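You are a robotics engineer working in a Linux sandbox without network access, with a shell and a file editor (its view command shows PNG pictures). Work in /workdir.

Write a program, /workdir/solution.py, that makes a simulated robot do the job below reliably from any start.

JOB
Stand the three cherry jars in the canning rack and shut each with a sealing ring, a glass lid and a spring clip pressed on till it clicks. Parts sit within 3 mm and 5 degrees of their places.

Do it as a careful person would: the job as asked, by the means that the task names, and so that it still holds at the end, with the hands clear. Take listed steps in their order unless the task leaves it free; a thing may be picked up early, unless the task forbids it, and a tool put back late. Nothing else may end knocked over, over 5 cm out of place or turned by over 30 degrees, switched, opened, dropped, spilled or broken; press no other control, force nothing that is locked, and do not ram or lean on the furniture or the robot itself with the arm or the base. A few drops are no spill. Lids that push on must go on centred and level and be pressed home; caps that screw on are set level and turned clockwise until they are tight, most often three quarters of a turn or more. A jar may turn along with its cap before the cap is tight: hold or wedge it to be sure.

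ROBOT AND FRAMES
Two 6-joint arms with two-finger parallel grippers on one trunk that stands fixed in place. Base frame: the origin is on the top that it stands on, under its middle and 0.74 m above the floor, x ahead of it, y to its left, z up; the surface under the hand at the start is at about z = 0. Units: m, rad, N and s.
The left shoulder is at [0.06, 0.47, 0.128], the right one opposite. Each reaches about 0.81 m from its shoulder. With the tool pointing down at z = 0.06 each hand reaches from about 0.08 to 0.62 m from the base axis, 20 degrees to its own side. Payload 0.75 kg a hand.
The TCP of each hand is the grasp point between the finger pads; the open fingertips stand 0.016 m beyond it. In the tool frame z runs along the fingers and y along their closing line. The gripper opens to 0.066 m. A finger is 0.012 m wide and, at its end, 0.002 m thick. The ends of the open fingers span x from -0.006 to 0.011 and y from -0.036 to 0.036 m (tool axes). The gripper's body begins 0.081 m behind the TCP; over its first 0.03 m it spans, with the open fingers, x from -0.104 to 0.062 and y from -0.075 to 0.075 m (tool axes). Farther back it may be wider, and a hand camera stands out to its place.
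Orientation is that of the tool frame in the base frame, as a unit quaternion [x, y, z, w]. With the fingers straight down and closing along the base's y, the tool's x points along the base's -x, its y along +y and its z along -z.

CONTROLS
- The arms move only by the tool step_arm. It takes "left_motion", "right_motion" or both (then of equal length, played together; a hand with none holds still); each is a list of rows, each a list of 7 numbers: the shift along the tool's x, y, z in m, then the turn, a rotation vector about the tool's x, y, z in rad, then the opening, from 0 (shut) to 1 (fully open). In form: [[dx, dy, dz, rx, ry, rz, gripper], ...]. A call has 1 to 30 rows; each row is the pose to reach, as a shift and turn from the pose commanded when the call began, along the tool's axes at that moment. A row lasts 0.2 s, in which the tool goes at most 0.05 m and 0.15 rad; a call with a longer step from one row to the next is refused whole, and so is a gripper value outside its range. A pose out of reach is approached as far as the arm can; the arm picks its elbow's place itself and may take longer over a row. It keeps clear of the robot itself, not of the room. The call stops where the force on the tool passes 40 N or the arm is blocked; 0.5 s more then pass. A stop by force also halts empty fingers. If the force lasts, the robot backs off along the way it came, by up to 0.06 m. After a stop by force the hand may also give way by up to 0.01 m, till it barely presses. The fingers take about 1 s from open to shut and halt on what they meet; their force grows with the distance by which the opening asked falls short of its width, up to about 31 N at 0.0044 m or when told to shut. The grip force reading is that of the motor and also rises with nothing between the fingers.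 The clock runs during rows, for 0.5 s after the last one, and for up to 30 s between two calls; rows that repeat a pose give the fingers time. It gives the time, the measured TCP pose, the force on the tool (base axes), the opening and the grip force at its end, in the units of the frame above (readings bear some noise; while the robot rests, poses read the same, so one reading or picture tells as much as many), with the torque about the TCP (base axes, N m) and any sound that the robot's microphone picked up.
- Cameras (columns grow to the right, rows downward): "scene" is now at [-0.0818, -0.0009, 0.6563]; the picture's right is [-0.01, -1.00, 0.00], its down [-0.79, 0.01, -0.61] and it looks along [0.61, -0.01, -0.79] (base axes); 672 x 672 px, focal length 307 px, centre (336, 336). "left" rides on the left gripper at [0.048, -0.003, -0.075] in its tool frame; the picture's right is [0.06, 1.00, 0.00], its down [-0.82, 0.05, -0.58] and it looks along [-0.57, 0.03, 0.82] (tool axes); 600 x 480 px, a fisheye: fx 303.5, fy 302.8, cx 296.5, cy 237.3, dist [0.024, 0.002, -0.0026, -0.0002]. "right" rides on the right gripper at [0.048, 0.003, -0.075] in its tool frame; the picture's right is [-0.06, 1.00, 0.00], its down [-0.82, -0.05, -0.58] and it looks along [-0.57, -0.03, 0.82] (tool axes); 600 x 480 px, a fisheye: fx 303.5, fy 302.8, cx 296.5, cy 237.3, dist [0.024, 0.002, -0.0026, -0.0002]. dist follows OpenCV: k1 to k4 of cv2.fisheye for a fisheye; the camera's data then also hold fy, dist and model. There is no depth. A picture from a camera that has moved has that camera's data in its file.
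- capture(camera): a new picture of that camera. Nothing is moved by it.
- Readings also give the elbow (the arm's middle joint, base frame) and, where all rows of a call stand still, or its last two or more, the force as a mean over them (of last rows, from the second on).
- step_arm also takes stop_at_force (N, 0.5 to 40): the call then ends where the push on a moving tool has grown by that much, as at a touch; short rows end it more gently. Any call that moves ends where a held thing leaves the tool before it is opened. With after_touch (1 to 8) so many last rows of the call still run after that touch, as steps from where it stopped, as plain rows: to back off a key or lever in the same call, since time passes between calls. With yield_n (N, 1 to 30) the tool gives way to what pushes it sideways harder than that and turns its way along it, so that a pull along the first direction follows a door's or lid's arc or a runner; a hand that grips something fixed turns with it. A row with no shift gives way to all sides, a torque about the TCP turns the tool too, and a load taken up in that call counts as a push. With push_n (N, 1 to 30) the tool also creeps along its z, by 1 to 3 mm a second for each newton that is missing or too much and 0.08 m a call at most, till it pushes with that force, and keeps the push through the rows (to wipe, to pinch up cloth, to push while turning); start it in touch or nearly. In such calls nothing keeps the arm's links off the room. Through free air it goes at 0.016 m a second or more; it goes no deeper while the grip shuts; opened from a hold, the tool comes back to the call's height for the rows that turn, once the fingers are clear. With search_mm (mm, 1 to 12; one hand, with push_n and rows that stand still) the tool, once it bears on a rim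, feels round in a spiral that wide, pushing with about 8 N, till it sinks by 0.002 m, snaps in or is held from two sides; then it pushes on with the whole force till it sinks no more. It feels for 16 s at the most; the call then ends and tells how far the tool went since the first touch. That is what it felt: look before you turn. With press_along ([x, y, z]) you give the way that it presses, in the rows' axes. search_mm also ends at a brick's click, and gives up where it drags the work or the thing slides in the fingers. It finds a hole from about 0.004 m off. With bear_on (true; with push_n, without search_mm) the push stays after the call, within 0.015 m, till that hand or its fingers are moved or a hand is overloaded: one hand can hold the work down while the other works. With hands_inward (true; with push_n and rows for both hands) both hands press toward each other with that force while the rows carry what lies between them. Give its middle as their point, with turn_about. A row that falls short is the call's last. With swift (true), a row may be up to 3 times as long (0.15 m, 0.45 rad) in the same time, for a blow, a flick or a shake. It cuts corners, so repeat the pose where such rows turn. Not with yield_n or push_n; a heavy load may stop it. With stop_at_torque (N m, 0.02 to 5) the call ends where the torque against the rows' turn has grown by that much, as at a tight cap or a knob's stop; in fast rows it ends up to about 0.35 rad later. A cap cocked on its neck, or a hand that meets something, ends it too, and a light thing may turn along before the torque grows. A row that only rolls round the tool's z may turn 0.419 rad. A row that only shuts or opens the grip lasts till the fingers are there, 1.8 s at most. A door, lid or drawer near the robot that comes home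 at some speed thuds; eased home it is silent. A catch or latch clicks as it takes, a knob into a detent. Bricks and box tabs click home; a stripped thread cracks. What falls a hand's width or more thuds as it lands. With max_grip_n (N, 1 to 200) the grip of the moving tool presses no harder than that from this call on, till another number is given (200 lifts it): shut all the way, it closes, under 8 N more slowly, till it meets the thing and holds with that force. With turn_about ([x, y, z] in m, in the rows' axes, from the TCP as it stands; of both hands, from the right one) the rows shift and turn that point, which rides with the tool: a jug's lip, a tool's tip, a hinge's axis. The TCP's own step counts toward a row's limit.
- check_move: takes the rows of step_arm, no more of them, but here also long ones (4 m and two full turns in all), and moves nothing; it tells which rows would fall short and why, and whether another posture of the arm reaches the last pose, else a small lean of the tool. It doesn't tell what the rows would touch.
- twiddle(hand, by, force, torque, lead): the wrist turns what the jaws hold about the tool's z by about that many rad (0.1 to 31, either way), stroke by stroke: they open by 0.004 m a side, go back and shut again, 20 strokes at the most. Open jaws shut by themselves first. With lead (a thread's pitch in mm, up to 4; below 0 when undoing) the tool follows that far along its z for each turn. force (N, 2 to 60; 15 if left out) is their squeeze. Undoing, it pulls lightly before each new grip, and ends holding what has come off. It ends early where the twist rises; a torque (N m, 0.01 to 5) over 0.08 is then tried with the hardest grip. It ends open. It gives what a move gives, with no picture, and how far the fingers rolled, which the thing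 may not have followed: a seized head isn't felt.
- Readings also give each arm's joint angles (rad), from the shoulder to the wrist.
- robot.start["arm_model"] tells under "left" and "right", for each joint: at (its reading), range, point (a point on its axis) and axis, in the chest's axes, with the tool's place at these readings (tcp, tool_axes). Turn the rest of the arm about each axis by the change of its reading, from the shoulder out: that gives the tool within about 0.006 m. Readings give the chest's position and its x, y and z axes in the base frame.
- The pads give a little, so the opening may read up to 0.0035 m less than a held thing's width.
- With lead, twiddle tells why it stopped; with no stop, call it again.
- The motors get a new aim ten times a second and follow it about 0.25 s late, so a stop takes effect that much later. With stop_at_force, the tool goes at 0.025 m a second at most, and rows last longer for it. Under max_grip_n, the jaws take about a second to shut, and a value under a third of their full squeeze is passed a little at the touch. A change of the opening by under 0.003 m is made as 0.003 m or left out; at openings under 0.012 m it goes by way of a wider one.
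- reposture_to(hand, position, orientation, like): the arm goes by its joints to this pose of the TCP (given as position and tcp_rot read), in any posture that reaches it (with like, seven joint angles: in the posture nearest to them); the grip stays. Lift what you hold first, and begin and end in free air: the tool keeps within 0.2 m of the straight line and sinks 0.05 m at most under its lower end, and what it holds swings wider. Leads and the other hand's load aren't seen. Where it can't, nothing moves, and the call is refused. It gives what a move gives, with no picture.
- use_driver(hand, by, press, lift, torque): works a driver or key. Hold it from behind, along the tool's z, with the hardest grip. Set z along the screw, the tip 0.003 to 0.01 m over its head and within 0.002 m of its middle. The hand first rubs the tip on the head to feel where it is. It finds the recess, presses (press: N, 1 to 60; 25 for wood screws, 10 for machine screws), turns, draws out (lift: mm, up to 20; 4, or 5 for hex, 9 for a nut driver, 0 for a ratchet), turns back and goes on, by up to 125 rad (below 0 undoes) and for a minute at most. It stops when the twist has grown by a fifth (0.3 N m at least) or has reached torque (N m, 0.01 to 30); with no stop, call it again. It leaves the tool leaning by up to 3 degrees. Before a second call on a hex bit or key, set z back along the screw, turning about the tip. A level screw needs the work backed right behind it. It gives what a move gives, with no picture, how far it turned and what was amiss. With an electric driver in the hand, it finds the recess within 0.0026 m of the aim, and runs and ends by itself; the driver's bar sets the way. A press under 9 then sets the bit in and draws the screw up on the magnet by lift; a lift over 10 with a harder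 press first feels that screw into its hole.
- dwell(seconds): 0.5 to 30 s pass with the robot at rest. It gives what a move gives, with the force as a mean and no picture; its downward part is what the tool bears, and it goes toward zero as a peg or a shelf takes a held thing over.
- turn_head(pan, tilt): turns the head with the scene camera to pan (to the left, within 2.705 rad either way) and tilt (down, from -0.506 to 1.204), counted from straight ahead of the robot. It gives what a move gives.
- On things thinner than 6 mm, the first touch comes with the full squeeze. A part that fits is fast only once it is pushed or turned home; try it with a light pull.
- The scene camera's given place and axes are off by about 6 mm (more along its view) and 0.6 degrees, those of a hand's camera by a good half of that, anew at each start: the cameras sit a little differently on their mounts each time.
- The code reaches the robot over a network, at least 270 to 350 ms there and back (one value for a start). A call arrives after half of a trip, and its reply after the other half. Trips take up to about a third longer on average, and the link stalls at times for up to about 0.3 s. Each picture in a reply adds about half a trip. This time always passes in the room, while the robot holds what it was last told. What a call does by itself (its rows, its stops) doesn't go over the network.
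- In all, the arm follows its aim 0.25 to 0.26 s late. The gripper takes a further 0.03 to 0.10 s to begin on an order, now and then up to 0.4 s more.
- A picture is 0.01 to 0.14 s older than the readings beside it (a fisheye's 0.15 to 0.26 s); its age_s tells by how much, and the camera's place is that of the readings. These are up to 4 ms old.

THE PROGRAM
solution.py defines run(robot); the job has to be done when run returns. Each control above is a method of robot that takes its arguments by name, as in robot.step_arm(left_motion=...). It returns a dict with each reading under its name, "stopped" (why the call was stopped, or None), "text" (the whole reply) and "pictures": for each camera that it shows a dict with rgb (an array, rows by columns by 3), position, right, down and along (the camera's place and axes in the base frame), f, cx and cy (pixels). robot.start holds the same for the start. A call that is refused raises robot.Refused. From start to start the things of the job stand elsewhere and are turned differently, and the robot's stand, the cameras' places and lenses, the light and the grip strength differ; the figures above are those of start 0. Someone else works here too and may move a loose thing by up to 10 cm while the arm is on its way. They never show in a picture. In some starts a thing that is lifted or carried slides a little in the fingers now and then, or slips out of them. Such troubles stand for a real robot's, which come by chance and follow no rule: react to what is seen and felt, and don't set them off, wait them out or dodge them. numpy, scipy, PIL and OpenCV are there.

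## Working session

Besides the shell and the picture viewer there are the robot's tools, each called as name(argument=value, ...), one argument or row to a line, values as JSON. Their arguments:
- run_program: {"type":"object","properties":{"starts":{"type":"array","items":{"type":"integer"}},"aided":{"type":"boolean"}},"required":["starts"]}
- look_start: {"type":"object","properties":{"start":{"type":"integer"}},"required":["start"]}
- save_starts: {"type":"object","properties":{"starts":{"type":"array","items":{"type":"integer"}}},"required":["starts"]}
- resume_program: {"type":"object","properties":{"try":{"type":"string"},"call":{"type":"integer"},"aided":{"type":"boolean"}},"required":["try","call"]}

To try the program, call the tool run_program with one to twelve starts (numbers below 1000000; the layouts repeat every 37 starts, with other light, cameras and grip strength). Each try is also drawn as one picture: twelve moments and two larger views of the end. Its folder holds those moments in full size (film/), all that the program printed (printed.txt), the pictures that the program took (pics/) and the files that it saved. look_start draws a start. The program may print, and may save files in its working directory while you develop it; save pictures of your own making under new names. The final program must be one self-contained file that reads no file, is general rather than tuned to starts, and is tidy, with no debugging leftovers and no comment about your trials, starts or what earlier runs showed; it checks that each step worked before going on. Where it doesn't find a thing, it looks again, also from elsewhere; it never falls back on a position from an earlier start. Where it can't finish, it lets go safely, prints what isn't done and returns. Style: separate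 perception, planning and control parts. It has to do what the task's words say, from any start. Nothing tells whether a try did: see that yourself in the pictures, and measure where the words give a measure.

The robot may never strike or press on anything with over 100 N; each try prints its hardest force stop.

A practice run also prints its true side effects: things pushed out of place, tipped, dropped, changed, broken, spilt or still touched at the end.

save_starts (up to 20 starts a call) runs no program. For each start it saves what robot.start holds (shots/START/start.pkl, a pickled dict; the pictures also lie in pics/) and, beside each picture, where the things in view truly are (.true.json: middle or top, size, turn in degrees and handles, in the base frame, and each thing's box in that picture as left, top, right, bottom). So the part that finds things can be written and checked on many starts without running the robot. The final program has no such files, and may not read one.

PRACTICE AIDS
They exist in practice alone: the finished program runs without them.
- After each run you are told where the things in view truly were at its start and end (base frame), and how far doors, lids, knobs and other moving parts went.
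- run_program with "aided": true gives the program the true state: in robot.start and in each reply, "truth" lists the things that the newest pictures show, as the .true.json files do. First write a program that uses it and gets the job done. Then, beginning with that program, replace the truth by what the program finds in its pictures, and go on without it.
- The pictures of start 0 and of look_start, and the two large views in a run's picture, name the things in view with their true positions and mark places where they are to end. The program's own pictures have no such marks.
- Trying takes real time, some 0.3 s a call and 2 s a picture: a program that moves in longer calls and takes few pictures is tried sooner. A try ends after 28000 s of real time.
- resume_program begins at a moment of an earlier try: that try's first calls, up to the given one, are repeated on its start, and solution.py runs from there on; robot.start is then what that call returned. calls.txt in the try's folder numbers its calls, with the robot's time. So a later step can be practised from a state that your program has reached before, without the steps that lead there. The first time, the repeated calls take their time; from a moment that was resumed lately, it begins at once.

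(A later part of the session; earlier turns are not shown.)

```bash
cd /workdir; cat dev/src/50_planning.py
```

```text
# =====================================================================================
# Planning
# =====================================================================================

@dataclass
class Box:
    frame: np.ndarray
    half: tuple

    def distance(self, points):
        beyond = np.abs((points - self.frame[:3, 3]) @ self.frame[:3, :3]) - self.half
        return norm(np.maximum(beyond, 0), axis=-1) + np.minimum(beyond.max(-1), 0)


@dataclass
class Drum:
    """A cylinder about the z axis of a frame."""
    frame: np.ndarray
    radius: float
    bottom: float
    top: float

    def distance(self, points):
        local = (points - self.frame[:3, 3]) @ self.frame[:3, :3]
        out = np.hypot(local[..., 0], local[..., 1]) - self.radius
        up = np.maximum(local[..., 2] - self.top, self.bottom - local[..., 2])
        return np.hypot(np.maximum(out, 0), np.maximum(up, 0)) + np.minimum(np.maximum(out, up), 0)


@dataclass
class Rod:
    start: np.ndarray
    end: np.ndarray
    radius: float

    def distance(self, points):
        along, offset = self.end - self.start, points - self.start
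        share = np.clip((offset * along).sum(-1) / (along * along).sum(-1), 0, 1)
        return norm(offset - share[..., None] * along, axis=-1) - self.radius


def box_points(low, high, spacing):
    """Points over the surface of a box."""
    lines = [np.linspace(a, b, int(np.ceil((b - a) / spacing)) + 1) for a, b in zip(low, high)]
    grid = np.stack(np.meshgrid(*lines), -1).reshape(-1, 3)
    return grid[(np.isclose(grid, low) | np.isclose(grid, high)).any(1)]


def drum_points(radius, low, high):
    return np.concatenate([radius * spokes(12) + height * Z
                           for height in np.linspace(low, high, int((high - low) / 0.03) + 2)])


FINGER_TIP = 0.016
TIP = np.array([0.003, 0.0, FINGER_TIP])
FULL_OPENING = 0.066
# Cross-sections of a finger: place along the tool's z, least and greatest x, thickness.
FINGER_SECTIONS = np.array([[-0.081, -0.02, 0.02, 0.03], [-0.052, -0.028, 0.029, 0.032],
                            [-0.04, -0.023, 0.023, 0.029], [-0.02, -0.014, 0.018, 0.02],
                            [0.0, -0.008, 0.013, 0.0095], [FINGER_TIP, -0.003, 0.009, 0.003]])
HAND_BODY = np.concatenate([box_points((-0.022, -0.078, -0.098), (0.022, 0.078, -0.075), 0.025),
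                            box_points((-0.118, -0.024, -0.135), (-0.04, 0.024, -0.096), 0.025),
                            box_points((0.042, -0.012, -0.092), (0.062, 0.012, -0.072), 0.02),
                            drum_points(0.04, -0.19, -0.1)])


def finger_points(width):
    points = []
    for z in (FINGER_TIP, 0.008, 0.0, -0.012, -0.026, -0.04, -0.052, -0.066):
        low, high, thick = (np.interp(z, FINGER_SECTIONS[:, 0], FINGER_SECTIONS[:, k]) for k in (1, 2, 3))
        points += [(x, sign * (width / 2 + y), z)
                   for x in (low, high) for y in (0.0, thick) for sign in (-1, 1)]
    return np.array(points)


def hand_points(width, load=None):
    """Points over the hand and its load, and the room that each is to be given."""
    points = np.concatenate([HAND_BODY, finger_points(width)])
    room = np.interp(points[:, 2], (-0.07, FINGER_TIP), (0.007, 0.0))
    if load is None:
        return points, room
    return np.r_[points, load], np.r_[room, np.zeros(len(load))]


def robot_fixtures(shoulders):
    """The bounds of the space over the table, the head's pole and the feet of the arms."""
    shapes = [Box(pose(centre), (1.0, 1.0, 1.0)) for centre in (1.78 * X, -1.35 * X, 1.75 * Y, -1.75 * Y)]
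    shapes += [Drum(pose(), 0.055, 0.0, 0.12), Rod(0.1 * Z, np.array([-0.09, 0.0, 0.6]), 0.03)]
    for shoulder in shoulders:
        foot = pose(shoulder * (1, 1, 0))
        shapes += [Drum(foot, 0.105, 0.0, 0.02), Drum(foot, 0.07, 0.0, 0.16),
                   Box(foot @ pose((-0.12, 0.0, 0.04)), (0.09, 0.06, 0.04))]
    return shapes


def arm_shapes(model, q):
    """An arm as an obstacle for the other."""
    (elbow, wrist, _), tool = model.nominal.chain(q), model.tool(q)
    return [Rod(model.nominal.shoulder, elbow, 0.07), Rod(elbow, wrist, 0.06),
            Rod(wrist, tool[:3, 3], 0.05), Box(tool @ pose((-0.02, 0, -0.08)), (0.1, 0.09, 0.065))]


class Planner:
    """Collision checks and paths for one arm with its fingers and load as they are."""

    JOINT_MARGINS = np.array([0.12, 0.12, 0.12, 0.12, 0.12, 0.06])
    LEAST_ELBOW, LEAST_WRIST = 0.5, 0.25
    MOST_FOREARM_ROLL = 1.75
    MARGIN, LOADED_MARGIN = 0.025, 0.017
    LINK_RADIUS = 0.045
    GUARD_RADIUS = 0.122  # the robot itself keeps its hands this far from their feet
    STEPS = np.array([0.03, 0.03, 0.04, 0.08, 0.08, 0.12])
    GRID = np.array([0.025, 0.025, 0.0125])

    def __init__(self, model, obstacles, width=FULL_OPENING, load=None):
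        self.model, self.obstacles = model, obstacles
        self.upright, self.most_tilt = Z, np.pi
        self.points, self.room = hand_points(width, load)
        self.bare = len(self.points) - (0 if load is None else len(load))
        foot = model.nominal.shoulder * (1, 1, 0)
        self.guard = Rod(foot, foot + 0.04 * Z, self.GUARD_RADIUS)
        self.low = model.nominal.low + self.JOINT_MARGINS
        self.high = model.nominal.high - self.JOINT_MARGINS
        self.low[[2, 3, 4]] = self.LEAST_ELBOW, -self.MOST_FOREARM_ROLL, self.LEAST_WRIST
        self.high[3] = self.MOST_FOREARM_ROLL

    def allowed(self, q, slack=0.0):
        return np.all((q >= self.low - slack) & (q <= self.high + slack), -1)

    def clearance(self, path):
        """The least gap to anything, for each set of joint angles."""
        path = np.atleast_2d(path)
        elbow, wrist, read = self.model.nominal.chain(path)
        tools = self.model.tool(path)
        hand, as_read = (self.points @ frames[:, :3, :3].transpose(0, 2, 1) + frames[:, None, :3, 3]
                         for frames in (tools, read))
        shares = np.linspace(0, 1.05, 8)[:, None]
        forearm = elbow[:, None] + shares * (wrist - elbow)[:, None]
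        upper_arm = Rod(self.model.nominal.shoulder, elbow[:, None], self.LINK_RADIUS)
        gaps = (np.minimum(hand[..., 2] + 0.002, upper_arm.distance(hand)) - self.room).min(1)
        gaps = np.minimum(gaps, self.guard.distance(as_read[:, :self.bare]).min(1))
        probes = np.concatenate([forearm, (tools[:, :3, 3] - 0.06 * tools[:, :3, 2])[:, None]], 1)
        for shape in self.obstacles:
            distances = shape.distance(probes)
            gaps = np.minimum(gaps, distances[:, :-1].min(1) - self.LINK_RADIUS)
            near = distances[:, -1] < gaps + 0.16
            if near.any():
                gaps[near] = np.minimum(gaps[near], (shape.distance(hand[near]) - self.room).min(1))
        return gaps

    def _levelled(self, path):
        """The same places of the wrist with the hand turned so that its load tilts no more than it may."""
        if self.most_tilt >= np.pi:
            return path
        tools = self.model.tool(path)
        up = tools[:, :3, :3] @ self.upright
        excess = np.maximum(np.arccos(np.clip(up[:, 2:], -1, 1)) - self.most_tilt, 0)
        axes = Rotation.from_rotvec(np.nan_to_num(unit(np.cross(up, Z)) * excess)).as_matrix() @ tools[:, :3, :3]
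        return self.model.joints(
            pose(tools[:, :3, 3] + Kinematics.HAND * (axes[:, :, 2] - tools[:, :3, 2]), axes))

    def _between(self, first, second):
        count = int(np.nan_to_num(np.abs(second - first) / self.STEPS).max()) + 2
        return self._levelled(np.linspace(first, second, count))

    def _free(self, first, second, room):
        path = self._between(first, second)
        return (self.allowed(path[1:-1], self.JOINT_MARGINS).all() and np.abs(np.diff(path, axis=0)).max() < 0.3
                and (self.clearance(path) > room(path)).all())

    def route(self, start, goal):
        """Joint angles along a free path, which keeps less than the margin only near its ends."""
        tools, gaps = self.model.tool(np.array([start, goal])), self.clearance([start, goal])
        self.low, self.high = np.minimum(self.low, start), np.maximum(self.high, start)
        self.upright, loaded = tools[0, 2, :3], self.bare < len(self.points)
        margin = self.LOADED_MARGIN if loaded else self.MARGIN
        for growth, tilt in ((0.3, 0.02), (0.1, 0.15), (0.0, 0.35)):
            def room(path):
                away = norm(self.model.tool(path)[:, None, :3, 3] - tools[:, :3, 3], axis=2)
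                return np.minimum(margin, (gaps - 0.002 + growth * np.maximum(away - 0.03, 0)).min(1))

            self.most_tilt = angle_between(self.upright, tools[1, 2, :3]) + tilt if loaded else np.pi
            far = norm(tools[1, :3, 3] - tools[0, :3, 3]) > 0.07
            for corners in itertools.chain(self._low_way(start, goal) if loaded and far else [],
                                           self._ways(start, goal, room)):
                if all(self._free(a, b, room) for a, b in zip(corners, corners[1:])):
                    self._straighten(corners, room)
                    return np.concatenate([[start]] + [self._between(a, b)[1:] for a, b in zip(corners, corners[1:])])
        raise Trouble("there is no free way for the arm")

    def _low_way(self, start, goal):
        """Corners of the path on which a fall would do the load least harm: low, and over bare table."""
        centre = self.points[self.bare:].mean(0)
        tools = self.model.tool(self._levelled(np.linspace(start, goal, 30)))
        ends = np.array([apply(tool, centre) for tool in self.model.tool(np.array([start, goal]))])
        lines = map(np.arange, ends.min(0) - (0.125, 0.125, 0.0125), ends.max(0) + (0.13, 0.13, 0.09), self.GRID)
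        places = np.r_[ends, np.stack(np.meshgrid(*lines), -1).reshape(-1, 3)]
        away = norm(places[:, None] - ends, axis=2)
        axes = tools[np.rint(29 * away[:, 0] / away.sum(1)).astype(int), :3, :3]
        q = np.r_[[start, goal], self.model.joints(pose(places - axes @ centre, axes))[2:]]
        usable = self.allowed(q, 0.05) | (np.arange(len(q)) < 2)
        places, q = places[usable], q[usable]
        clutter = sum(ramp(shape.distance(places * (1, 1, 0) + 0.01 * Z), 0.04, 0.0) for shape in self.obstacles)
        price = 1 + places[:, 2] / 0.04 + 2 * clutter + (np.maximum(self.MARGIN - self.clearance(q), 0) / 0.0015) ** 2
        a, b = cKDTree(places / self.GRID).query_pairs(1.8, output_type="ndarray").T
        lengths = norm(places[a] - places[b], axis=1) + 0.02 * np.abs(q[a] - q[b]).sum(1)
        graph = coo_matrix(((price[a] + price[b]) * lengths + 1e-9, (a, b)), shape=(len(q), len(q)))
        onward, way = csgraph.dijkstra(graph, directed=False, indices=1, return_predecessors=True)[1], [0]
        while onward[way[-1]] >= 0:
            way.append(onward[way[-1]])
        return [list(q[way])] if way[-1] == 1 else []

    def _ways(self, start, goal, room):
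        """Corners of paths to try: straight, over the top, then by way of random postures."""
        yield [start, goal]
        for lift in (0.07, 0.14, 0.22, 0.32, 0.45):
            yield [start, *self._levelled(np.array([start, goal]) + (0, -lift, 0, 0, lift / 2, 0)), goal]
        random, reached = np.random.default_rng(0), ([], [])
        for attempt in range(300):
            end, spread = (start, goal)[attempt % 2], min(1.0, 0.1 + attempt / 100)
            stray = random.normal(size=6) * (0.5, 0.4, 0.4, 0.4, 0.4, 0.6) - (0, 0.5, 0.1, 0, -0.3, 0)
            via = end + random.uniform() ** 2 * (start + goal - 2 * end) + spread * stray
            via = self._levelled(np.clip(via, self.low, self.high)[None])[0]
            if not self.allowed(via) or self.clearance(via) <= room(via[None]):
                continue
            ahead, behind = (next((way for way in [[first]] + ways[-4:] if self._free(way[-1], via, room)), None)
                             for first, ways in zip((start, goal), reached))
            if ahead and behind:
                yield ahead + [via] + behind[::-1]
            for way, ways in zip((ahead, behind), reached):
                ways += [way + [via]] if way else []

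    def _straighten(self, corners, room):
        for _, k in itertools.product(range(3), range(1, len(corners) - 1)):
            corner = self._levelled((corners[k - 1] + 6 * corners[k] + corners[k + 1])[None] / 8)[0]
            if self._free(corners[k - 1], corner, room) and self._free(corner, corners[k + 1], room):
                corners[k] = corner

    def best(self, tools, near, margin, costs=0.0):
        """Joint angles for the cheapest of some tool poses that is in reach and clear, or None."""
        q = self.model.joints(np.array(tools))
        prices = np.where(self.allowed(q), travel(near, q) + strain(q) + costs, np.inf)
        return next((q[k] for k in np.argsort(prices)[:np.isfinite(prices).sum()]
                     if self.clearance(q[k])[0] > margin), None)

    def landing(self, tools, rise, costs=0.0, graze=0.0):
        """Cost and index of the cheapest tool pose that, entered from rise away, cuts into nothing by over graze."""
        leans = np.arccos(np.clip(-tools[:, 2, 2], -1, 1))
        prices = np.where(leans < 1.35, 0.3 * leans ** 2 + costs, np.inf)
        index = np.flatnonzero(np.isfinite(prices))
        index = index[(tools[index, 2, :3] @ self.points.T - self.room).min(1) + tools[index, 2, 3] > -0.002 - graze]
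        best = (np.inf, None)
        if len(index) == 0:
            return best
        q, above = self.model.joints(tools[index]), self.model.joints((pose(rise) @ tools)[index])
        fits = self.allowed(q) & self.allowed(above) & (np.abs(above - q).max(1) < 0.7)
        prices = np.where(fits, prices[index] + strain(q), np.inf)
        for k in np.argsort(prices):
            if prices[k] >= best[0]:
                break
            gap = self.clearance(np.linspace(q[k], above[k], 4)).min()
            if gap > -graze:
                best = min(best, (prices[k] + 60 * max(0.0, 0.005 - gap), index[k]))
        return best


def strain(q):
    """A price for postures that are stretched, twisted or near the straight wrist."""
    return (0.6 * np.maximum(0, 1.1 - q[..., 2]) + 0.05 * q[..., 3] ** 2
            + 0.5 * np.maximum(0, 0.6 - q[..., 4]) + 0.2 * np.maximum(0, np.abs(q[..., 5]) - 2.4))


def travel(first, second):
    """A rough price of moving between two sets of joint angles."""
    return np.abs(second - first) @ (0.3, 0.3, 0.2, 0.15, 0.1, 0.1)


SIGHT = unit(np.array([-0.25, 0.0, 1.0]))


def viewing_pose(model, target, distance, azimuth, slant, roll):
    """A tool pose that shows target clear of the fingers, seen slanted towards azimuth."""
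    level = turn(1, -np.arctan2(SIGHT[0], SIGHT[2]))
    axes = tool_axes(azimuth, slant) @ turn(2, roll) @ level
    return pose(target - axes @ (model.mount[:3, 3] + distance * SIGHT), axes)


def plan_view(planner, q, target, distance, seen_from=(), slant=0.35, along=0 * X):
    """Joint angles for a clear look at target: about that slanted, along a line, and unlike earlier looks."""
    options = []
    for tilt, azimuth in itertools.product((0.1, 0.35, 0.6, 0.85, 1.05), np.arange(12) * np.pi / 6):
        back = np.cos(tilt) * Z - np.sin(tilt) * heading(azimuth)
        sight = target + np.linspace(0.035, distance, 20)[:, None] * back
        hidden = sum(shape.distance(sight).min() < 0.012 for shape in planner.obstacles)
        alike = sum(max(0.0, 0.75 - angle_between(back, eye - target)) for eye in seen_from)
        cost = abs(tilt - slant) + 2.0 * hidden + 3.0 * alike - 2.0 * abs(back @ along)
        options += [(viewing_pose(planner.model, target, distance, azimuth, tilt, roll), cost)
                    for roll in np.arange(8) * np.pi / 4]
    tools, costs = zip(*options)
    return planner.best(tools, q, 0.025, np.array(costs))


def rack_viewpoints(planner, centre, count):
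    """Joint angles for varied looks at the rack."""
    outward = bearing(centre - planner.model.nominal.shoulder)
    low, high = (0.19, outward - 1.8, 0.0, -np.pi), (0.34, outward + 1.8, 0.85, np.pi)
    draws = np.random.default_rng(0).uniform(low, high, (600, 4))
    q = planner.model.joints(np.array([viewing_pose(planner.model, centre, *draw) for draw in draws]))
    q = q[planner.allowed(q)]
    return list(q[planner.clearance(q) > 0.045][:count])


def pinch_pose(point, azimuth, lean):
    """The tool pose with the middle of the fingertips at point and a level closing line."""
    axes = tool_axes(azimuth, lean)
    return pose(point - axes @ TIP, axes)
```

```bash
cd /workdir; cat dev/src/55_handling.py
```

```text
HULLS = {"jar": drum_points(JAR_RADIUS, 0.0, JAR_HEIGHT),
         "ring": np.r_[drum_points(RING_OUTER, 0.0, RING_HEIGHT), [TAB_END * X]],
         "lid": np.r_[drum_points(LID_RADIUS, LID_PLUG, LID_HEIGHT), 0.017 * spokes(12)],
         "clip": np.r_[CLIP_LINE - CLIP_HALF * Y, CLIP_LINE + CLIP_HALF * Y]}
SYMMETRY = {"jar": 24, "ring": 1, "lid": 24, "clip": 2}


def about_z(count):
    return np.array([flat_pose(0, 0, 0, angle) for angle in np.arange(count) * 2 * np.pi / count])


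def thing_shapes(thing):
    """A part as an obstacle."""
    frame = thing.frame
    if thing.kind == "jar":
        return [Drum(frame, JAR_RADIUS, 0.0, JAR_FLANGE), Drum(frame, 0.0224, 0.0, JAR_HEIGHT)]
    if thing.kind == "lid":
        return [Drum(frame, LID_RADIUS, 0.0, LID_HEIGHT)]
    if thing.kind == "ring":
        return [Drum(frame, RING_OUTER, 0.0, RING_HEIGHT),
                Box(frame @ pose((0.033, 0.0, 0.0015)), (0.005, TAB_HALF, 0.0015))]
    return [Box(frame @ pose((x, 0.0, z)), (width, CLIP_HALF, height)) for x, z, width, height in (
        (0.0, 0.007, 0.012, 0.007), (0.0, 0.0, 0.03, 0.002),
        (0.031, -0.013, 0.003, 0.014), (-0.031, -0.013, 0.003, 0.014))]


def furniture_shapes(name, frame):
    """The rack, a board, the pot or the leaflet as an obstacle."""
    if name == "rack":
        return ([Drum(frame, RACK_RADIUS, 0.0, PLATE_TOP)]
                + [Drum(frame @ pose(cup), CUP_RADIUS, 0.0, CUP_TOP - PLATE_TOP) for cup in CUPS]
                + [Box(frame @ flat_pose(*HANDLE_OUT * heading(angle), angle), (0.005, HANDLE_HALF, HANDLE_TOP))
                   for angle in HANDLES])
    if name == "ring board":
        return [Box(frame, (*RING_BOARD, BOARD_TOP))] + [
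            Drum(frame @ pose(peg), radius, 0.0, top)
            for peg in PEGS for radius, top in ((0.028, 0.019), (0.021, 0.022))]
    if name == "clip board":
        return [Box(frame, (*CLIP_BOARD, BOARD_TOP))] + [
            Box(frame @ pose(k * BLOCK_PITCH * X), (*BLOCK_HALF, BLOCK_TOP)) for k in (-1, 0, 1)]
    if name == "pot":
        return [Drum(frame, POT_RADIUS, 0.0, POT_HEIGHT), Box(frame @ pose(0.135 * Z), (0.05, POT_HANDLES, 0.025))]
    slope, length = np.arctan2(LEAFLET_HEIGHT, LEAFLET_DEPTH), np.hypot(LEAFLET_HEIGHT, LEAFLET_DEPTH)
    face = frame @ pose(rotation=turn(1, -slope))
    return [Box(face @ pose((length / 2, 0.0, -0.05)), (length / 2, LEAFLET_HALF, 0.055))]


class World:
    """What is known of the table: furniture, loose things, and the parts that stand in the rack."""

    def __init__(self):
        self.furniture = {}
        self.loose = []
        self.missing = None  # a thing that has to be sought, at the place where it was last
        self.stacks = [{} for _ in CUPS]

    @property
    def rack(self):
        return self.furniture["rack"]

    def part(self, kind, cup):
        return Thing(kind, self.rack @ self.stacks[cup][kind])

    def seat(self, kind, cup):
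        """Where a part belongs: over the foot of the jar that stands in that cup."""
        foot = CUPS[cup].copy()
        if kind != "jar":
            foot[:2] = apply(self.stacks[cup]["jar"], JAR_FLANGE * Z)[:2]
        return self.rack @ pose(foot + SEATS[kind] * Z)

    def cups_awaiting(self, kind):
        return [cup for cup, stack in enumerate(self.stacks) if len(stack) == list(SEATS).index(kind)]

    def on_rack(self, point):
        return norm((point - self.rack[:3, 3])[:2]) < RACK_RADIUS + 0.03

    def seats_near(self, thing, reach):
        """The cups that await a thing's kind and whose seat for it lies within reach, seen from above."""
        return [cup for cup in self.cups_awaiting(thing.kind) if thing.position[2] > SEATS[thing.kind]
                and norm((self.seat(thing.kind, cup)[:3, 3] - thing.position)[:2]) < reach]

    def ring_under(self, thing):
        """The seated ring that a lid lies squarely on, or None."""
        return next((self.part("ring", cup) for cup in self.seats_near(thing, 0.003) if thing.kind == "lid"), None)

    def things(self, without=None):
        parts = [self.part(kind, cup) for cup, stack in enumerate(self.stacks) for kind in stack]
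        return [thing for thing in self.loose + parts if thing is not without]

    def shapes(self, without=None):
        return ([shape for item in self.furniture.items() for shape in furniture_shapes(*item)]
                + [shape for thing in self.things(without) for shape in thing_shapes(thing)])

    def hollows(self):
        """The empty cups and the mouths of the open jars in the rack."""
        return [Drum(self.seat("ring", cup), 0.021, -0.015, 0.02) if stack
                else Drum(self.seat("jar", cup), 0.03, 0.0, 0.04)
                for cup, stack in enumerate(self.stacks) if "lid" not in stack]


@dataclass(eq=False)
class Grasp:
    """A way to hold a thing, given in the thing's frame.

    The open hand is centred at entry from its place; opening is set before, width is read while holding.
    """
    tool: np.ndarray
    entry: np.ndarray
    opening: float
    width: float
    force: float
    cost: float = 0.0
    seats: bool = False  # whether the thing can be put on its seat this way


LEANS = rad([0, 12, -12, 22, -22, 31, -31, 39, -39, 46])
# The surroundings of a round thing that stands on its edge, with its x upwards and its axis along -y.
ON_EDGE = pose(rotation=np.array([-Y, -Z, X]).T)


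def head_on(tool, depth, *fingers):
    """A grasp for a thing that has fallen, which is entered along the fingers."""
    return Grasp(tool, -depth * tool[:3, 2], *fingers, cost=0.6)


def jar_grasps():
    """Across its body."""
    fingers = FULL_OPENING, 0.054, 200
    return ([Grasp(pinch_pose(0.055 * Z, 0.0, lean), 0.035 * Z, *fingers, seats=True) for lean in LEANS]
            + [head_on(pinch_pose(0.048 * Z, 0.0, lean) @ pose(0.006 * Z), 0.054, *fingers)
               for lean in rad([42, -42, 50, -50, 70, -70, 90, -90, 115, -115])])


def lid_grasps():
    """Across its rim, from above or, if it has fallen, from any side; or by its faces if it stands on edge."""
    fingers = FULL_OPENING, 0.0547, 18
    return ([Grasp(pinch_pose(0.011 * Z, 0.0, lean), 0.014 * Z, *fingers, seats=True) for lean in LEANS]
            + [head_on(pinch_pose(0.014 * Z, 0.0, lean) @ pose(0.003 * Z), 0.034, *fingers)
               for lean in rad(np.outer((1, -1), (40, 65, 90, 115, 124, 132, 140, 160, 180)).ravel())]
            + [head_on(ON_EDGE @ pinch_pose((0.0, -0.0135, 0.019), roll, 0.0), 0.016, 0.036, 0.011, 18)
               for roll in (0.0, np.pi)])


def tab_grasp(lean, depth):
    """By a ring's tab, the fingers' lowest corner that deep under the ring and their edge clear of it."""
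    if lean >= 0:
        corner = RING_OUTER + (RING_HEIGHT + depth) * np.tan(lean + rad(14))
        tip = (corner + 0.006 * np.cos(lean), 0.0, 0.006 * np.sin(lean) - depth)
    else:
        tip = (RING_OUTER + 0.001 + 0.006 * np.cos(lean), 0.0, -depth)
    return Grasp(pinch_pose(tip, 0.0, lean), 0.011 * Z, 0.022, 0.0092, 18, 0.3 * abs(lean) + 0.5 * (depth < 0), True)


def ring_grasps():
    """By its tab; to shift it, also by its wall, or by its faces if it stands on edge."""
    grasps = [tab_grasp(lean, 0.0015) for lean in LEANS] + [tab_grasp(lean, -0.0005) for lean in LEANS if lean >= 0]
    for spin, roll in itertools.product(about_z(8)[1:], (0.0, np.pi)):
        wall = spin @ pinch_pose((0.0258, 0.0, 0.0003), roll + np.pi / 2, 0.0)
        faces = spin @ ON_EDGE @ pinch_pose((0.0, -0.0015, 0.02), roll, 0.0)
        grasps += [head_on(wall, 0.011, 0.016, 0.005, 18), head_on(faces, 0.014, 0.016, 0.003, 18)]
    return grasps


def clip_grasps():
    """Across its width when it stands; by its hump to stand it up; by a leg to shift it."""
    across = 0.03, 0.0135, 18
    grasps = [Grasp(pinch_pose((0.0, 0.0, 0.004 + 0.004 * abs(lean)), 0.0, lean), 0.016 * Z, *across,
                    0.3 * abs(lean), True) for lean in LEANS[:7]]
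    for roll, lean, cost in ((1, 45, 0.0), (1, 50, 0.05), (1, 41, 0.05), (1, 58, 0.3), (-1, 50, 0.1), (-1, 57, 0.3)):
        tool = pinch_pose((0.0, -0.001, 0.009), roll * rad(90), -roll * rad(lean))
        grasps.append(Grasp(tool, 0.016 * Y, 0.036, 0.022, 10, cost))
    lying = pose(rotation=turn(0, -np.pi / 2))
    for x, roll in itertools.product((-0.0294, 0.0294), (1, -1)):
        for lean, along, skew in [(0, 0.011, 0), (17, 0.011, 0), (-15, 0.0135, 0), (30, 0.01, 0), (40, 0.009, 0),
                                  (17, 0.011, 14), (17, 0.011, -14), (-20, 0.018, 14), (-20, 0.018, -14)]:
            tool = lying @ pinch_pose((x, along, -0.002), roll * rad(90) + rad(skew), -roll * rad(lean))
            wide = lean > 20 or skew != 0
            grasps.append(Grasp(tool, 0.016 * Y, 0.017 if wide else 0.013, 0.0045 if wide else 0.003, 200,
                                rad(0.4 * abs(lean) + 3 * abs(skew))))
        for lean in (52, 70, 90):
            tool = lying @ pinch_pose((x, 0.012, 0.0), roll * rad(90), -roll * rad(lean))
            grasps.append(head_on(tool, 0.02, 0.018, 0.0045, 200))
        for lean in (60, 90, 120, 150, 180):
            tool = pinch_pose((x, 0.0, -0.013), np.pi * (roll < 0), -roll * np.sign(x) * rad(lean))
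            grasps.append(head_on(tool @ pose(0.004 * Z), 0.024, *across))
    return grasps


@dataclass
class Rest:
    """How a thing can lie on the table: the turns worth trying, and the tilts from which it falls into it."""
    frame: np.ndarray
    yaws: np.ndarray
    tilts: tuple = ()


GRASPS = {"jar": jar_grasps(), "ring": ring_grasps(), "lid": lid_grasps(), "clip": clip_grasps()}
# From the first of its rests a thing can be taken to its seat, and from the second to the first.
RESTS = {"jar": [Rest(pose(), about_z(1), (8,)),
                 Rest(pose((-JAR_HEIGHT / 2, 0.0, JAR_RADIUS), turn(1, np.pi / 2)), about_z(12))],
         "ring": [Rest(pose(), about_z(12), (20, 35, 50))],
         "lid": [Rest(pose(), about_z(1), (20, 40, 55, 65, 72, 78)),
                 Rest(pose(LID_HEIGHT * Z, turn(0, np.pi)), about_z(1))],
         "clip": [Rest(pose(CLIP_STAND * Z), about_z(16)[:8]),
                  Rest(pose((0.0, -0.006, CLIP_HALF), turn(0, np.pi / 2)), about_z(18), (20, 35, 50))]}
# How far above its place a thing is clear of it.
HEADROOM = {"jar": 0.035, "ring": 0.025, "lid": 0.025, "clip": 0.036}
APPROACH = 0.014  # how far above its entry the hand arrives
STAGING_COST = 0.7


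@dataclass
class Move:
    """Picking a thing up and putting it down with one arm."""
    cost: float = np.inf
    side: str = None
    grasp: Grasp = None
    source: np.ndarray = None
    goal: np.ndarray = None
    final: bool = False


class Handling:
    """Chooses arm and grasp, and a spot to set a thing down on where one move will not do."""

    def __init__(self, models, obstacles, kind, graze=0.0):
        self.models, self.obstacles, self.kind, self.graze = models, obstacles, kind, graze
        self.planners = {(side, opening): Planner(model, obstacles, opening) for side, model in models.items()
                         for opening in {grasp.opening for grasp in GRASPS[kind]}}
        self.ways = list(itertools.product(models, GRASPS[kind]))
        self.spins = about_z(SYMMETRY[kind])

    def picks(self, thing, ways=None):
        """For each way (side, grasp) of picking a thing up: its cost, and the thing's pose as the grasp takes it."""
        frames, found = thing.frame @ self.spins, {}
        for side, grasp in self.ways if ways is None else ways:
            tools, entries = frames @ grasp.tool, frames[:, :3, :3] @ grasp.entry
            costs = np.where(unit(entries)[:, 2] > 0.5, 0.3 * (1 - unit(entries)[:, 2]), np.inf)
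            for axes in thing.failed:
                costs += np.maximum(0, 0.6 - norm(to_rotvec(axes.T @ tools[:, :3, :3]), axis=1))
            cost, k = self.planners[side, grasp.opening].landing(tools, entries + APPROACH * Z, costs, self.graze)
            if k is not None:
                found[side, grasp] = (cost + grasp.cost / 2, frames[k])
        return found

    def landings(self, ways, frames, costs=0.0):
        """For each way that can bring the thing down at one of these poses: the least cost, and that pose."""
        found = {}
        for side, grasp in ways:
            cost, k = self.planners[side, grasp.opening].landing(frames @ grasp.tool, HEADROOM[self.kind] * Z, costs)
            if k is not None:
                found[side, grasp] = (cost + grasp.cost / 2, frames[k])
        return found

    def seatings(self, goals, costs=0.0):
        return self.landings([way for way in self.ways if way[1].seats], goals, costs)

    def spots(self, count):
        """Free places on the table, roomy ones and those between the arms first."""
        points = Plan((0.1, -0.36), (0.47, 0.45), 0.02).points(0.0).reshape(-1, 3)
        room = np.min([shape.distance(points) for shape in self.obstacles], 0)
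        merit = np.minimum(room, 0.09) - 0.12 * np.abs(points[:, 1])
        chosen = []
        for point in points[np.argsort(-merit)][room[np.argsort(-merit)] > 0.046]:
            if len(chosen) < count and all(norm(point - other) > 0.055 for other in chosen):
                chosen.append(point)
        return chosen

    def stages(self, rest):
        """Poses in which the thing can be set down on the way."""
        spots = self.spots(14 if self.kind == "clip" else 6)
        return np.array([pose(spot) @ yaw @ rest.frame for spot in spots for yaw in rest.yaws]).reshape(-1, 4, 4)

    def releases(self, stages, costs, tilts):
        """Poses for letting go so that the thing comes to lie at a stage, with their costs."""
        frames, extras = [stages], [costs]
        for k, tilt in itertools.product(np.argsort(costs)[:6], rad(tilts)):
            tipped = np.array([pose(rotation=from_rotvec(tilt * way) @ stages[k, :3, :3]) for way in spokes(12)])
            tipped[:, :3, 3] = stages[k, :3, 3]
            tipped[:, 2, 3] = -(tipped[:, 2, :3] @ HULLS[self.kind].T).min(1)
            frames.append(tipped)
            extras.append(np.full(len(tipped), costs[k] + 1 + 2 * tilt))
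        frames = np.concatenate(frames)[:, None] @ self.spins
        return frames.reshape(-1, 4, 4), np.repeat(np.concatenate(extras), len(self.spins))

    def plan(self, thing, seatings):
        """The first move of the cheapest way of bringing a thing to its seat."""
        picks, landings = self.picks(thing), seatings
        best = cheapest(picks, seatings)
        best.final = True
        for rest in RESTS[self.kind]:
            if least(picks) + STAGING_COST + least(landings) >= best.cost:
                break
            stages = self.stages(rest)
            costs = np.array([cheapest(self.picks(Thing(self.kind, stage), landings), landings).cost
                              for stage in stages])
            costs += STAGING_COST + norm(stages[:, :2, 3] - thing.position[:2], axis=1)
            ways = picks if rest is RESTS[self.kind][-1] else self.ways
            landings = self.landings(ways, *self.releases(stages, costs, () if at_rest(thing) else rest.tilts))
            best = min(best, cheapest(picks, landings), key=lambda move: move.cost)
        return best


def least(options):
    return min((cost for cost, _ in options.values()), default=np.inf)


def cheapest(picks, landings):
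    moves = [Move(picks[way][0] + landings[way][0], *way, picks[way][1], landings[way][1])
             for way in picks if way in landings]
    return min(moves, key=lambda move: move.cost, default=Move())


def tab_clash(tab, span):
    """A price for the angle between a ring's tab and a clip's span, which keeps the legs off the tab."""
    apart = np.abs(wrap(tab - span, np.pi))
    return np.where(apart < rad(40), np.inf, 0.1 * (np.pi / 2 - apart))


def plan_seatings(models, world, fixtures, kind, cup, without=None):
    """How the arms can bring a part of this kind down on its seat."""
    goals, costs = world.seat(kind, cup) @ about_z(24), 0.0
    yaws = bearing(goals[:, :3, 0].T)
    if kind == "clip":
        costs = tab_clash(bearing(world.part("ring", cup).frame[:, 0]), yaws)
    if kind == "ring":
        lids = [Drum(world.seat("lid", k), LID_RADIUS, 0.0, LID_HEIGHT)
                for k, stack in enumerate(world.stacks) if stack]
        later = Handling(models, world.shapes(without) + fixtures + lids, "clip")
        ways = [way for way in later.ways if way[1].seats]
        clips = [min((cost + 0.3 * (side == "right")
                      for (side, _), (cost, _) in later.landings(ways, goal[None]).items()), default=9.0)
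                 for goal in world.seat("clip", cup) @ about_z(24)]
        costs = np.min(tab_clash(yaws[:, None], yaws) + clips, 1) - min(clips)
    return Handling(models, world.shapes(without) + fixtures, kind).seatings(goals, costs)


def centred(hold, grasp):
    """A thing's pose in the tool frame once the closing fingers have drawn it to their middle."""
    nominal = inv(grasp.tool)
    return shifted(nominal, (apply(hold, apply(grasp.tool, TIP)) - TIP) * (1, 0, 1))


def plan_press(models, obstacles, part):
    """The arm and its tool pose for pressing on the middle of a lid or a clip with shut fingers."""
    top = apply(part.frame, (LID_HEIGHT if part.kind == "lid" else CLIP_HUMP) * Z)
    tools = np.array([
        pinch_pose(top + 0.006 * np.sin(abs(lean)) * Z + 0.005 * np.sign(lean) * heading(azimuth), azimuth, lean)
        for lean in LEANS[:7] for azimuth in np.arange(24) * np.pi / 12])
    options = [(*Planner(model, obstacles, 0.0).landing(pose(0.006 * Z) @ tools, 0.03 * Z), side)
               for side, model in models.items()]
    _, k, side = min(options, key=lambda option: option[0])
    if k is None:
        raise Trouble(f"no hand can press on the {part.kind}")
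    return side, tools[k]
```

```bash
cd /workdir; cat dev/src/60_control.py dev/src/70_workcell.py
```

```text
# =====================================================================================
# Control
# =====================================================================================

class Link:
    """Calls to the robot; both arms learn from every reply, and all sounds are kept."""

    def __init__(self, robot):
        self.robot, self.start = robot, robot.start
        self.heard = []
        self.arms = {side: Arm(self, side) for side in SIDES}

    def call(self, control, **arguments):
        try:
            reply = getattr(self.robot, control)(**arguments)
        except self.robot.Refused as refusal:
            raise Trouble(f"{control} was refused: {refusal}") from None
        self.heard += [reply["heard"]] if reply.get("heard") else []
        for arm in self.arms.values():
            if arm.side + "_position" in reply:
                arm.read(reply)
        return reply

    def picture(self, camera):
        return self.call("capture", camera=camera)["pictures"][camera]

    def take_over(self):
        """Give both arms known aims; they have none at the start, nor after a stop of either."""
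        for arm in self.arms.values():
            arm.take_over()


class Arm:
    """Drives one arm, allowing for the sag and the friction of its soft joints."""

    STIFFNESS = np.array([140.0, 270.0, 240.0, 56.0, 108.0, 10.4])
    SAG = np.array([0.0, 0.0026, 0.002, 0.015, 0.012, 0.0])
    FRICTION = np.array([0.002, 0.006, 0.005, 0.0035, 0.0035, 0.0035])
    LOAD_FRICTION = np.array([0.0, 0.0011, 0.0004, 0.0, 0.002, 0.0])
    LEAST_MOVE = np.array([0.003, 0.002, 0.002, 0.001, 0.001, 0.002])
    ROW_SHIFT, ROW_TURN, MOST_ROWS = 0.048, 0.145, 30

    def __init__(self, link, side):
        self.link, self.side = link, side
        self.model = ArmModel(link.start, side)
        self.nominal = self.model.nominal
        self.opening = FULL_OPENING
        self.load, self.payload = None, 0.0
        self.aim, self.aim_known = None, False
        self.read(link.start)

    @property
    def tool(self):
        return self.model.tool(self.q)

    @property
    def holding(self):
        return abs(self.width - self.load.width) < min(0.004, 0.6 * self.load.width)

    def take(self, load):
        self.load, self.payload = load, JAR_MASS if load and load.thing.kind == "jar" else 0.0

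    def read(self, reply):
        """Take the joint angles that best agree with all the readings."""
        nominal, side = self.nominal, self.side
        coarse = np.array(reply[side + "_joint angles"])[nominal.JOINTS] * nominal.sign
        axes = Rotation.from_quat(reply[side + "_tcp_rot"]).as_matrix()

        def misfit(q):
            elbow, _, tool = nominal.chain(q)
            twist = tool[:3, :3].T @ axes
            return np.r_[(tool[:3, 3] - reply[side + "_position"]) / 1e-4,
                         (twist - twist.T)[[2, 0, 1], [1, 2, 0]] / 1.4e-3,
                         (elbow - reply[side + "_elbow"]) / 3e-4, (q - coarse) / 6e-4]

        value, slope = slopes(misfit, coarse, np.full(6, 1e-5))
        self.q = coarse - np.linalg.lstsq(slope, value, rcond=None)[0]
        self.width = reply[side + "_gripper_width"]

    def _balanced(self, q):
        """The joint command that just bears the weight of arm and payload at q."""
        own = self.nominal.gravity(q)
        return q - self.SAG * own - (self.nominal.gravity(q, self.payload) - own) / self.STIFFNESS

    def _friction(self, q):
        return self.FRICTION + self.LOAD_FRICTION * np.abs(self.nominal.gravity(q, self.payload))

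    def _commands(self, path):
        """Joint commands that lead through a path, each joint pulled on by its friction."""
        going, last, commands = np.zeros(6), self.q, []
        idle = np.abs(np.subtract(path, self.q)).max(0) < self.LEAST_MOVE
        for q in path:
            going, last = np.clip(going + (q - last) / self.LEAST_MOVE, -1, 1), q
            commands.append(np.where(idle, self._balanced(self.q), self._balanced(q) + going * self._friction(q)))
        return np.array(commands)

    def take_over(self):
        """Give the arm a known aim where it stands."""
        command = self._balanced(self.q)
        self.aim = self.nominal.forward(command)
        try:
            self.link.call("reposture_to", hand=self.side, position=self.aim[:3, 3].tolist(),
                           orientation=Rotation.from_matrix(self.aim[:3, :3]).as_quat().tolist(),
                           like=np.insert(command * self.nominal.sign, 2, 0.0).tolist())
            self.aim_known = True
        except Trouble:
            self.aim_known = False

    def _send(self, aims, **options):
        """Play aims of the tool as rows, with rows between them where they lie far apart."""
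        rows, last = [], self.aim
        for aim in aims:
            count = int(max(norm(aim[:3, 3] - last[:3, 3]) / self.ROW_SHIFT,
                            norm(to_rotvec(inv(last) @ aim)) / self.ROW_TURN)) + 1
            rows += [blend(last, aim, (k + 1) / count) for k in range(count)]
            last = aim
        for first in range(0, len(rows), self.MOST_ROWS):
            chunk = rows[first:first + self.MOST_ROWS]
            steps = inv(self.aim) @ np.array(chunk)
            motion = np.c_[steps[:, :3, 3], to_rotvec(steps), np.full(len(chunk), self.opening / FULL_OPENING)]
            reply = self.link.call("step_arm", **{self.side + "_motion": motion.tolist()}, **options)
            self.aim = chunk[-1]
            why = reply["stopped"] or next((reply[key] for key in reply if "out of reach" in key), None)
            if why:
                self.link.take_over()
                raise Trouble(f"the {self.side} arm was stopped: {why}")

    def play(self, path, bias=0.0):
        """Go through joint angles, one set a row."""
        self._send(self.nominal.forward(self._commands(path) + bias))

    def timed(self, corners, pace):
        """Rows along a path in joint space that start and end gently; pace is in metres a row."""
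        dense = np.concatenate([corners[:1]] + [
            np.linspace(a, b, int(np.abs(b - a).max() / 0.04) + 2)[1:] for a, b in zip(corners, corners[1:])])
        tools = self.nominal.forward(dense)
        lengths = np.maximum(norm(np.diff(tools[:, :3, 3], axis=0), axis=1),
                             norm(to_rotvec(inv(tools[:-1]) @ tools[1:]), axis=1) / 3.2)
        along = np.r_[0, np.cumsum(lengths + 1e-9)]
        count = max(2, int(np.ceil(along[-1] / pace)) + 1)
        speeds = np.minimum(1, np.minimum(np.arange(count) + 0.7, count - np.arange(count) - 0.3) / 1.7)
        marks = along[-1] * np.cumsum(speeds) / speeds.sum()
        return np.transpose([np.interp(marks, along, joint) for joint in dense.T])

    def travel(self, corners, pace=0.04):
        """Follow a path through free air."""
        if not self.aim_known:
            self.take_over()
        self.play(self.timed(np.asarray(corners), pace))
        if norm(self.tool[:3, 3] - self.model.tool(corners[-1])[:3, 3]) > 0.02:
            self.take_over()
            raise Trouble(f"the {self.side} arm fell short of its goal")

    def straight(self, start, goal, pace):
        """Joint angles, one set a row, along a straight line between two tool poses."""
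        length = max(norm(goal[:3, 3] - start[:3, 3]), norm(to_rotvec(inv(start) @ goal)) / 3.2)
        count = max(1, int(np.ceil(length / pace - 1e-6)))
        path = self.model.joints(np.array([blend(start, goal, (k + 1) / count) for k in range(count)]))
        if not np.all((path > self.nominal.low) & (path < self.nominal.high)):
            raise Trouble(f"a pose is out of the {self.side} arm's reach")
        return list(path)

    def shift(self, step, pace=0.006):
        """Move the tool along a straight line without turning it."""
        path = self.straight(self.tool, shifted(self.tool, step), pace)
        self.play(path + path[-1:] * 2)

    def miss(self, goal, point):
        """How far a point of the hand is from where it would be with the tool at goal."""
        return apply(self.tool, point) - apply(goal, point)

    def _turns(self, point, step, first):
        """Turns of the joints from first on that move a point of the hand by step and turn the hand least.

        A step of two numbers leaves the point's height free.
        """
        levers = self.nominal.levers(self.q, apply(self.nominal.forward(self.q), point))[first:, :len(step)]
        slope = np.r_[levers.T, 0.03 * self.nominal.axes(self.q)[1][first:].T]
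        return np.r_[np.zeros(first), np.linalg.lstsq(slope, np.r_[step, 0, 0, 0], rcond=None)[0]]

    def settle(self, goal, point, within=0.001):
        """Come down on to a pose in free air, again and again till a point of the hand is there."""
        q, above, bias = self.model.joints(goal), shifted(goal, 0.012 * Z), np.zeros(6)
        for _ in range(3):
            self.play(self.straight(self.tool, above, 0.012) + self.straight(above, goal, 0.004) + [q] * 2, bias)
            if norm(self.miss(goal, point) * (1, 1, 0.6)) < 0.003 and norm(to_rotvec(inv(goal) @ self.tool)) < 0.025:
                break
            bias += 0.7 * np.clip(q - self.q, -0.02, 0.02) * (0, 1, 1, 0, 1, 0)
        return self.trim(goal, point, within)

    def trim(self, goal, point, within):
        """Take out a small level miss with the wrist alone, which backs off to come in at an even pace."""
        rising = self.nominal.levers(self.q, apply(self.nominal.forward(self.q), point))[:, 2]
        back = np.where(rising > 0, 1, -1) * (0, 0, 0, 1, 1, 0)
        bias, upper = -back * self._friction(self.q), self._balanced(self.q)[:3]
        for attempt in range(8):
            miss = self.miss(goal, point)
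            if norm(miss[:2]) < within * (1 + attempt / 12):
                break
            q = self.q + self._turns(point, -miss[:2], 3)
            command = np.r_[upper, self._balanced(q)[3:]]
            self._send(self.nominal.forward(command + [0.016 * back, 0.006 * back, bias, bias]))
            bias = bias + (q - self.q) * np.abs(back) * max(0.3, 0.7 / (attempt + 1))
        return self.miss(goal, point)

    def lower(self, goal, point, within=0.001, up=Z):
        """Bring a point of the hand down to where it is with the tool at goal; returns the height left.

        The last millimetres are left to elbow and wrist, as the shoulder moves in jerks.
        """
        left = self.miss(goal, point) @ up
        for _ in range(3):
            if left < within:
                break
            if left > 0.006:
                self.shift(-self.miss(goal, point), 0.004)
            else:
                self.play(self.q + np.outer((0.35, 0.7, 1, 1, 1), self._turns(point, -self.miss(goal, point), 2)))
            before, left = left, self.miss(goal, point) @ up
            if left > before - 0.0005:
                break
        return left

    def rest(self):
        """Aim at where the arm stands, so that no joint is left straining against its friction."""
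        self._send([self.nominal.forward(self._balanced(self.q))] * 2)

    def grip(self, width, force=200):
        """Set the opening and wait for the fingers."""
        self.opening = float(np.clip(width, 0.0, FULL_OPENING))
        self._send([self.aim] * 3, max_grip_n=force)

    def press(self, force):
        """Push down with the fingertips on what they touch."""
        levers = self.nominal.levers(self.q, apply(self.nominal.forward(self.q), TIP))
        self._send([self.nominal.forward(self._balanced(self.q) - force * levers[:, 2] / self.STIFFNESS)] * 4)

    def look(self):
        """A picture of the hand's camera with the arm at rest."""
        self.rest()
        view = View(self.link.picture(self.side), self.model.camera(self.q))
        view.tool = self.tool
        self.hide(view, (-1, 1))
        view.clear[view.clear.shape[0] * 5 // 6:] = 0.0
        return view

    def hide(self, view, signs):
        """Leave out of a view what the fingers on these sides of the tool cover."""
        fingers = np.r_[finger_points(self.width), [(-0.06, y, -0.06) for y in (-0.08, 0.08)]]
        for sign in signs:
            view.hide(apply(self.tool, fingers[fingers[:, 1] * sign >= 0]))


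@dataclass
class Load:
    """A thing in a hand, its pose in the tool frame, and the opening at which it was gripped."""
    thing: Thing
    grasp: Grasp
    hold: np.ndarray
    width: float


class Workcell:
    """Both arms among the things that are known: moves through free air, and looks."""

    def __init__(self, robot):
        self.link = Link(robot)
        self.arms = self.link.arms
        self.models = {side: arm.model for side, arm in self.arms.items()}
        self.fixtures = robot_fixtures([arm.nominal.shoulder for arm in self.arms.values()])
        self.world = World()
        self.unexplored = [Box(pose(), (1.0, 1.0, 0.1)), Box(pose(X), (0.52, 1.0, 0.2))]
        self.parked = set()

    def other(self, arm):
        return next(other for other in self.arms.values() if other is not arm)

    def obstacles(self, without=None):
        shapes, missing = self.world.shapes(without) + self.fixtures + self.unexplored, self.world.missing
        if missing is not None:
            height = JAR_HEIGHT if missing.kind == "jar" else 0.04
            shapes.append(Drum(pose(missing.position * (1, 1, 0)), 0.14, 0.0, height))
        return shapes

    def planner(self, arm, without=None):
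        other, load = self.other(arm), arm.load
        shapes = self.obstacles(without) + arm_shapes(other.model, other.q)
        if load is None:
            return Planner(arm.model, shapes, arm.opening)
        return Planner(arm.model, shapes, arm.width, apply(load.hold, HULLS[load.thing.kind]))

    def go(self, arm, q, without=None):
        """Move to joint angles along a free path."""
        if q is None or not np.isfinite(q).all():
            raise Trouble(f"the {arm.side} arm can't get to where it is needed")
        self.parked.discard(arm)
        arm.travel(self.planner(arm, without).route(arm.q, q), 0.04 if arm.load is None else 0.028)

    def park(self, arm):
        if arm not in self.parked:
            shoulder = arm.nominal.shoulder
            outward = 0.5 * np.sign(shoulder[1])
            self.go(arm, arm.model.joints(
                pose(shoulder * (1, 1, 0) + 0.22 * heading(outward) + 0.28 * Z, tool_axes(outward))))
            self.parked.add(arm)

    def open_hand(self, arm):
        """Take the fingers out of the camera's way, if there is room for that."""
        if arm.opening < FULL_OPENING and Planner(arm.model, self.obstacles()).clearance(arm.q)[0] > 0.005:
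            arm.grip(FULL_OPENING)

    def free_arm(self, side):
        """The arm of that side, with the other one out of its way."""
        self.park(self.other(self.arms[side]))
        return self.arms[side]

    def nearest_side(self, point):
        """The arm for a look at a point: the one that is out already, unless it is far from it."""
        return min(SIDES, key=lambda side: norm(point - self.arms[side].nominal.shoulder)
                   + 0.15 * (self.arms[side] in self.parked))

    def look(self, arm, target):
        """A picture from where the hand is; near the rack it also tells where the rack stands."""
        view = arm.look()
        if self.world.on_rack(target):
            view.rack = locate_rack(view, self.world.rack)
            if view.rack is not None:
                self.world.furniture["rack"] = view.rack
        return view

    def look_at(self, arm, target, distance, seen=(), **wishes):
        """Go and take a picture of target, from another side than the views in seen."""
        planner, eyes = self.planner(arm), [view.eye for view in seen]
        postures = (plan_view(planner, arm.q, target, distance + more, eyes, **wishes) for more in (0.0, 0.05, 0.12))
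        self.go(arm, next((q for q in postures if q is not None), None))
        return self.look(arm, target)

    def withdraw(self):
        """Take both hands clear of everything."""
        for arm in self.arms.values():
            self.park(arm)

    def overview(self):
        """A picture of the whole table from the head, with both arms out of the way."""
        self.withdraw()
        self.link.call("turn_head", pan=0.0, tilt=0.95)
        picture = self.link.picture("scene")
        return View(picture, given_camera(picture))
```

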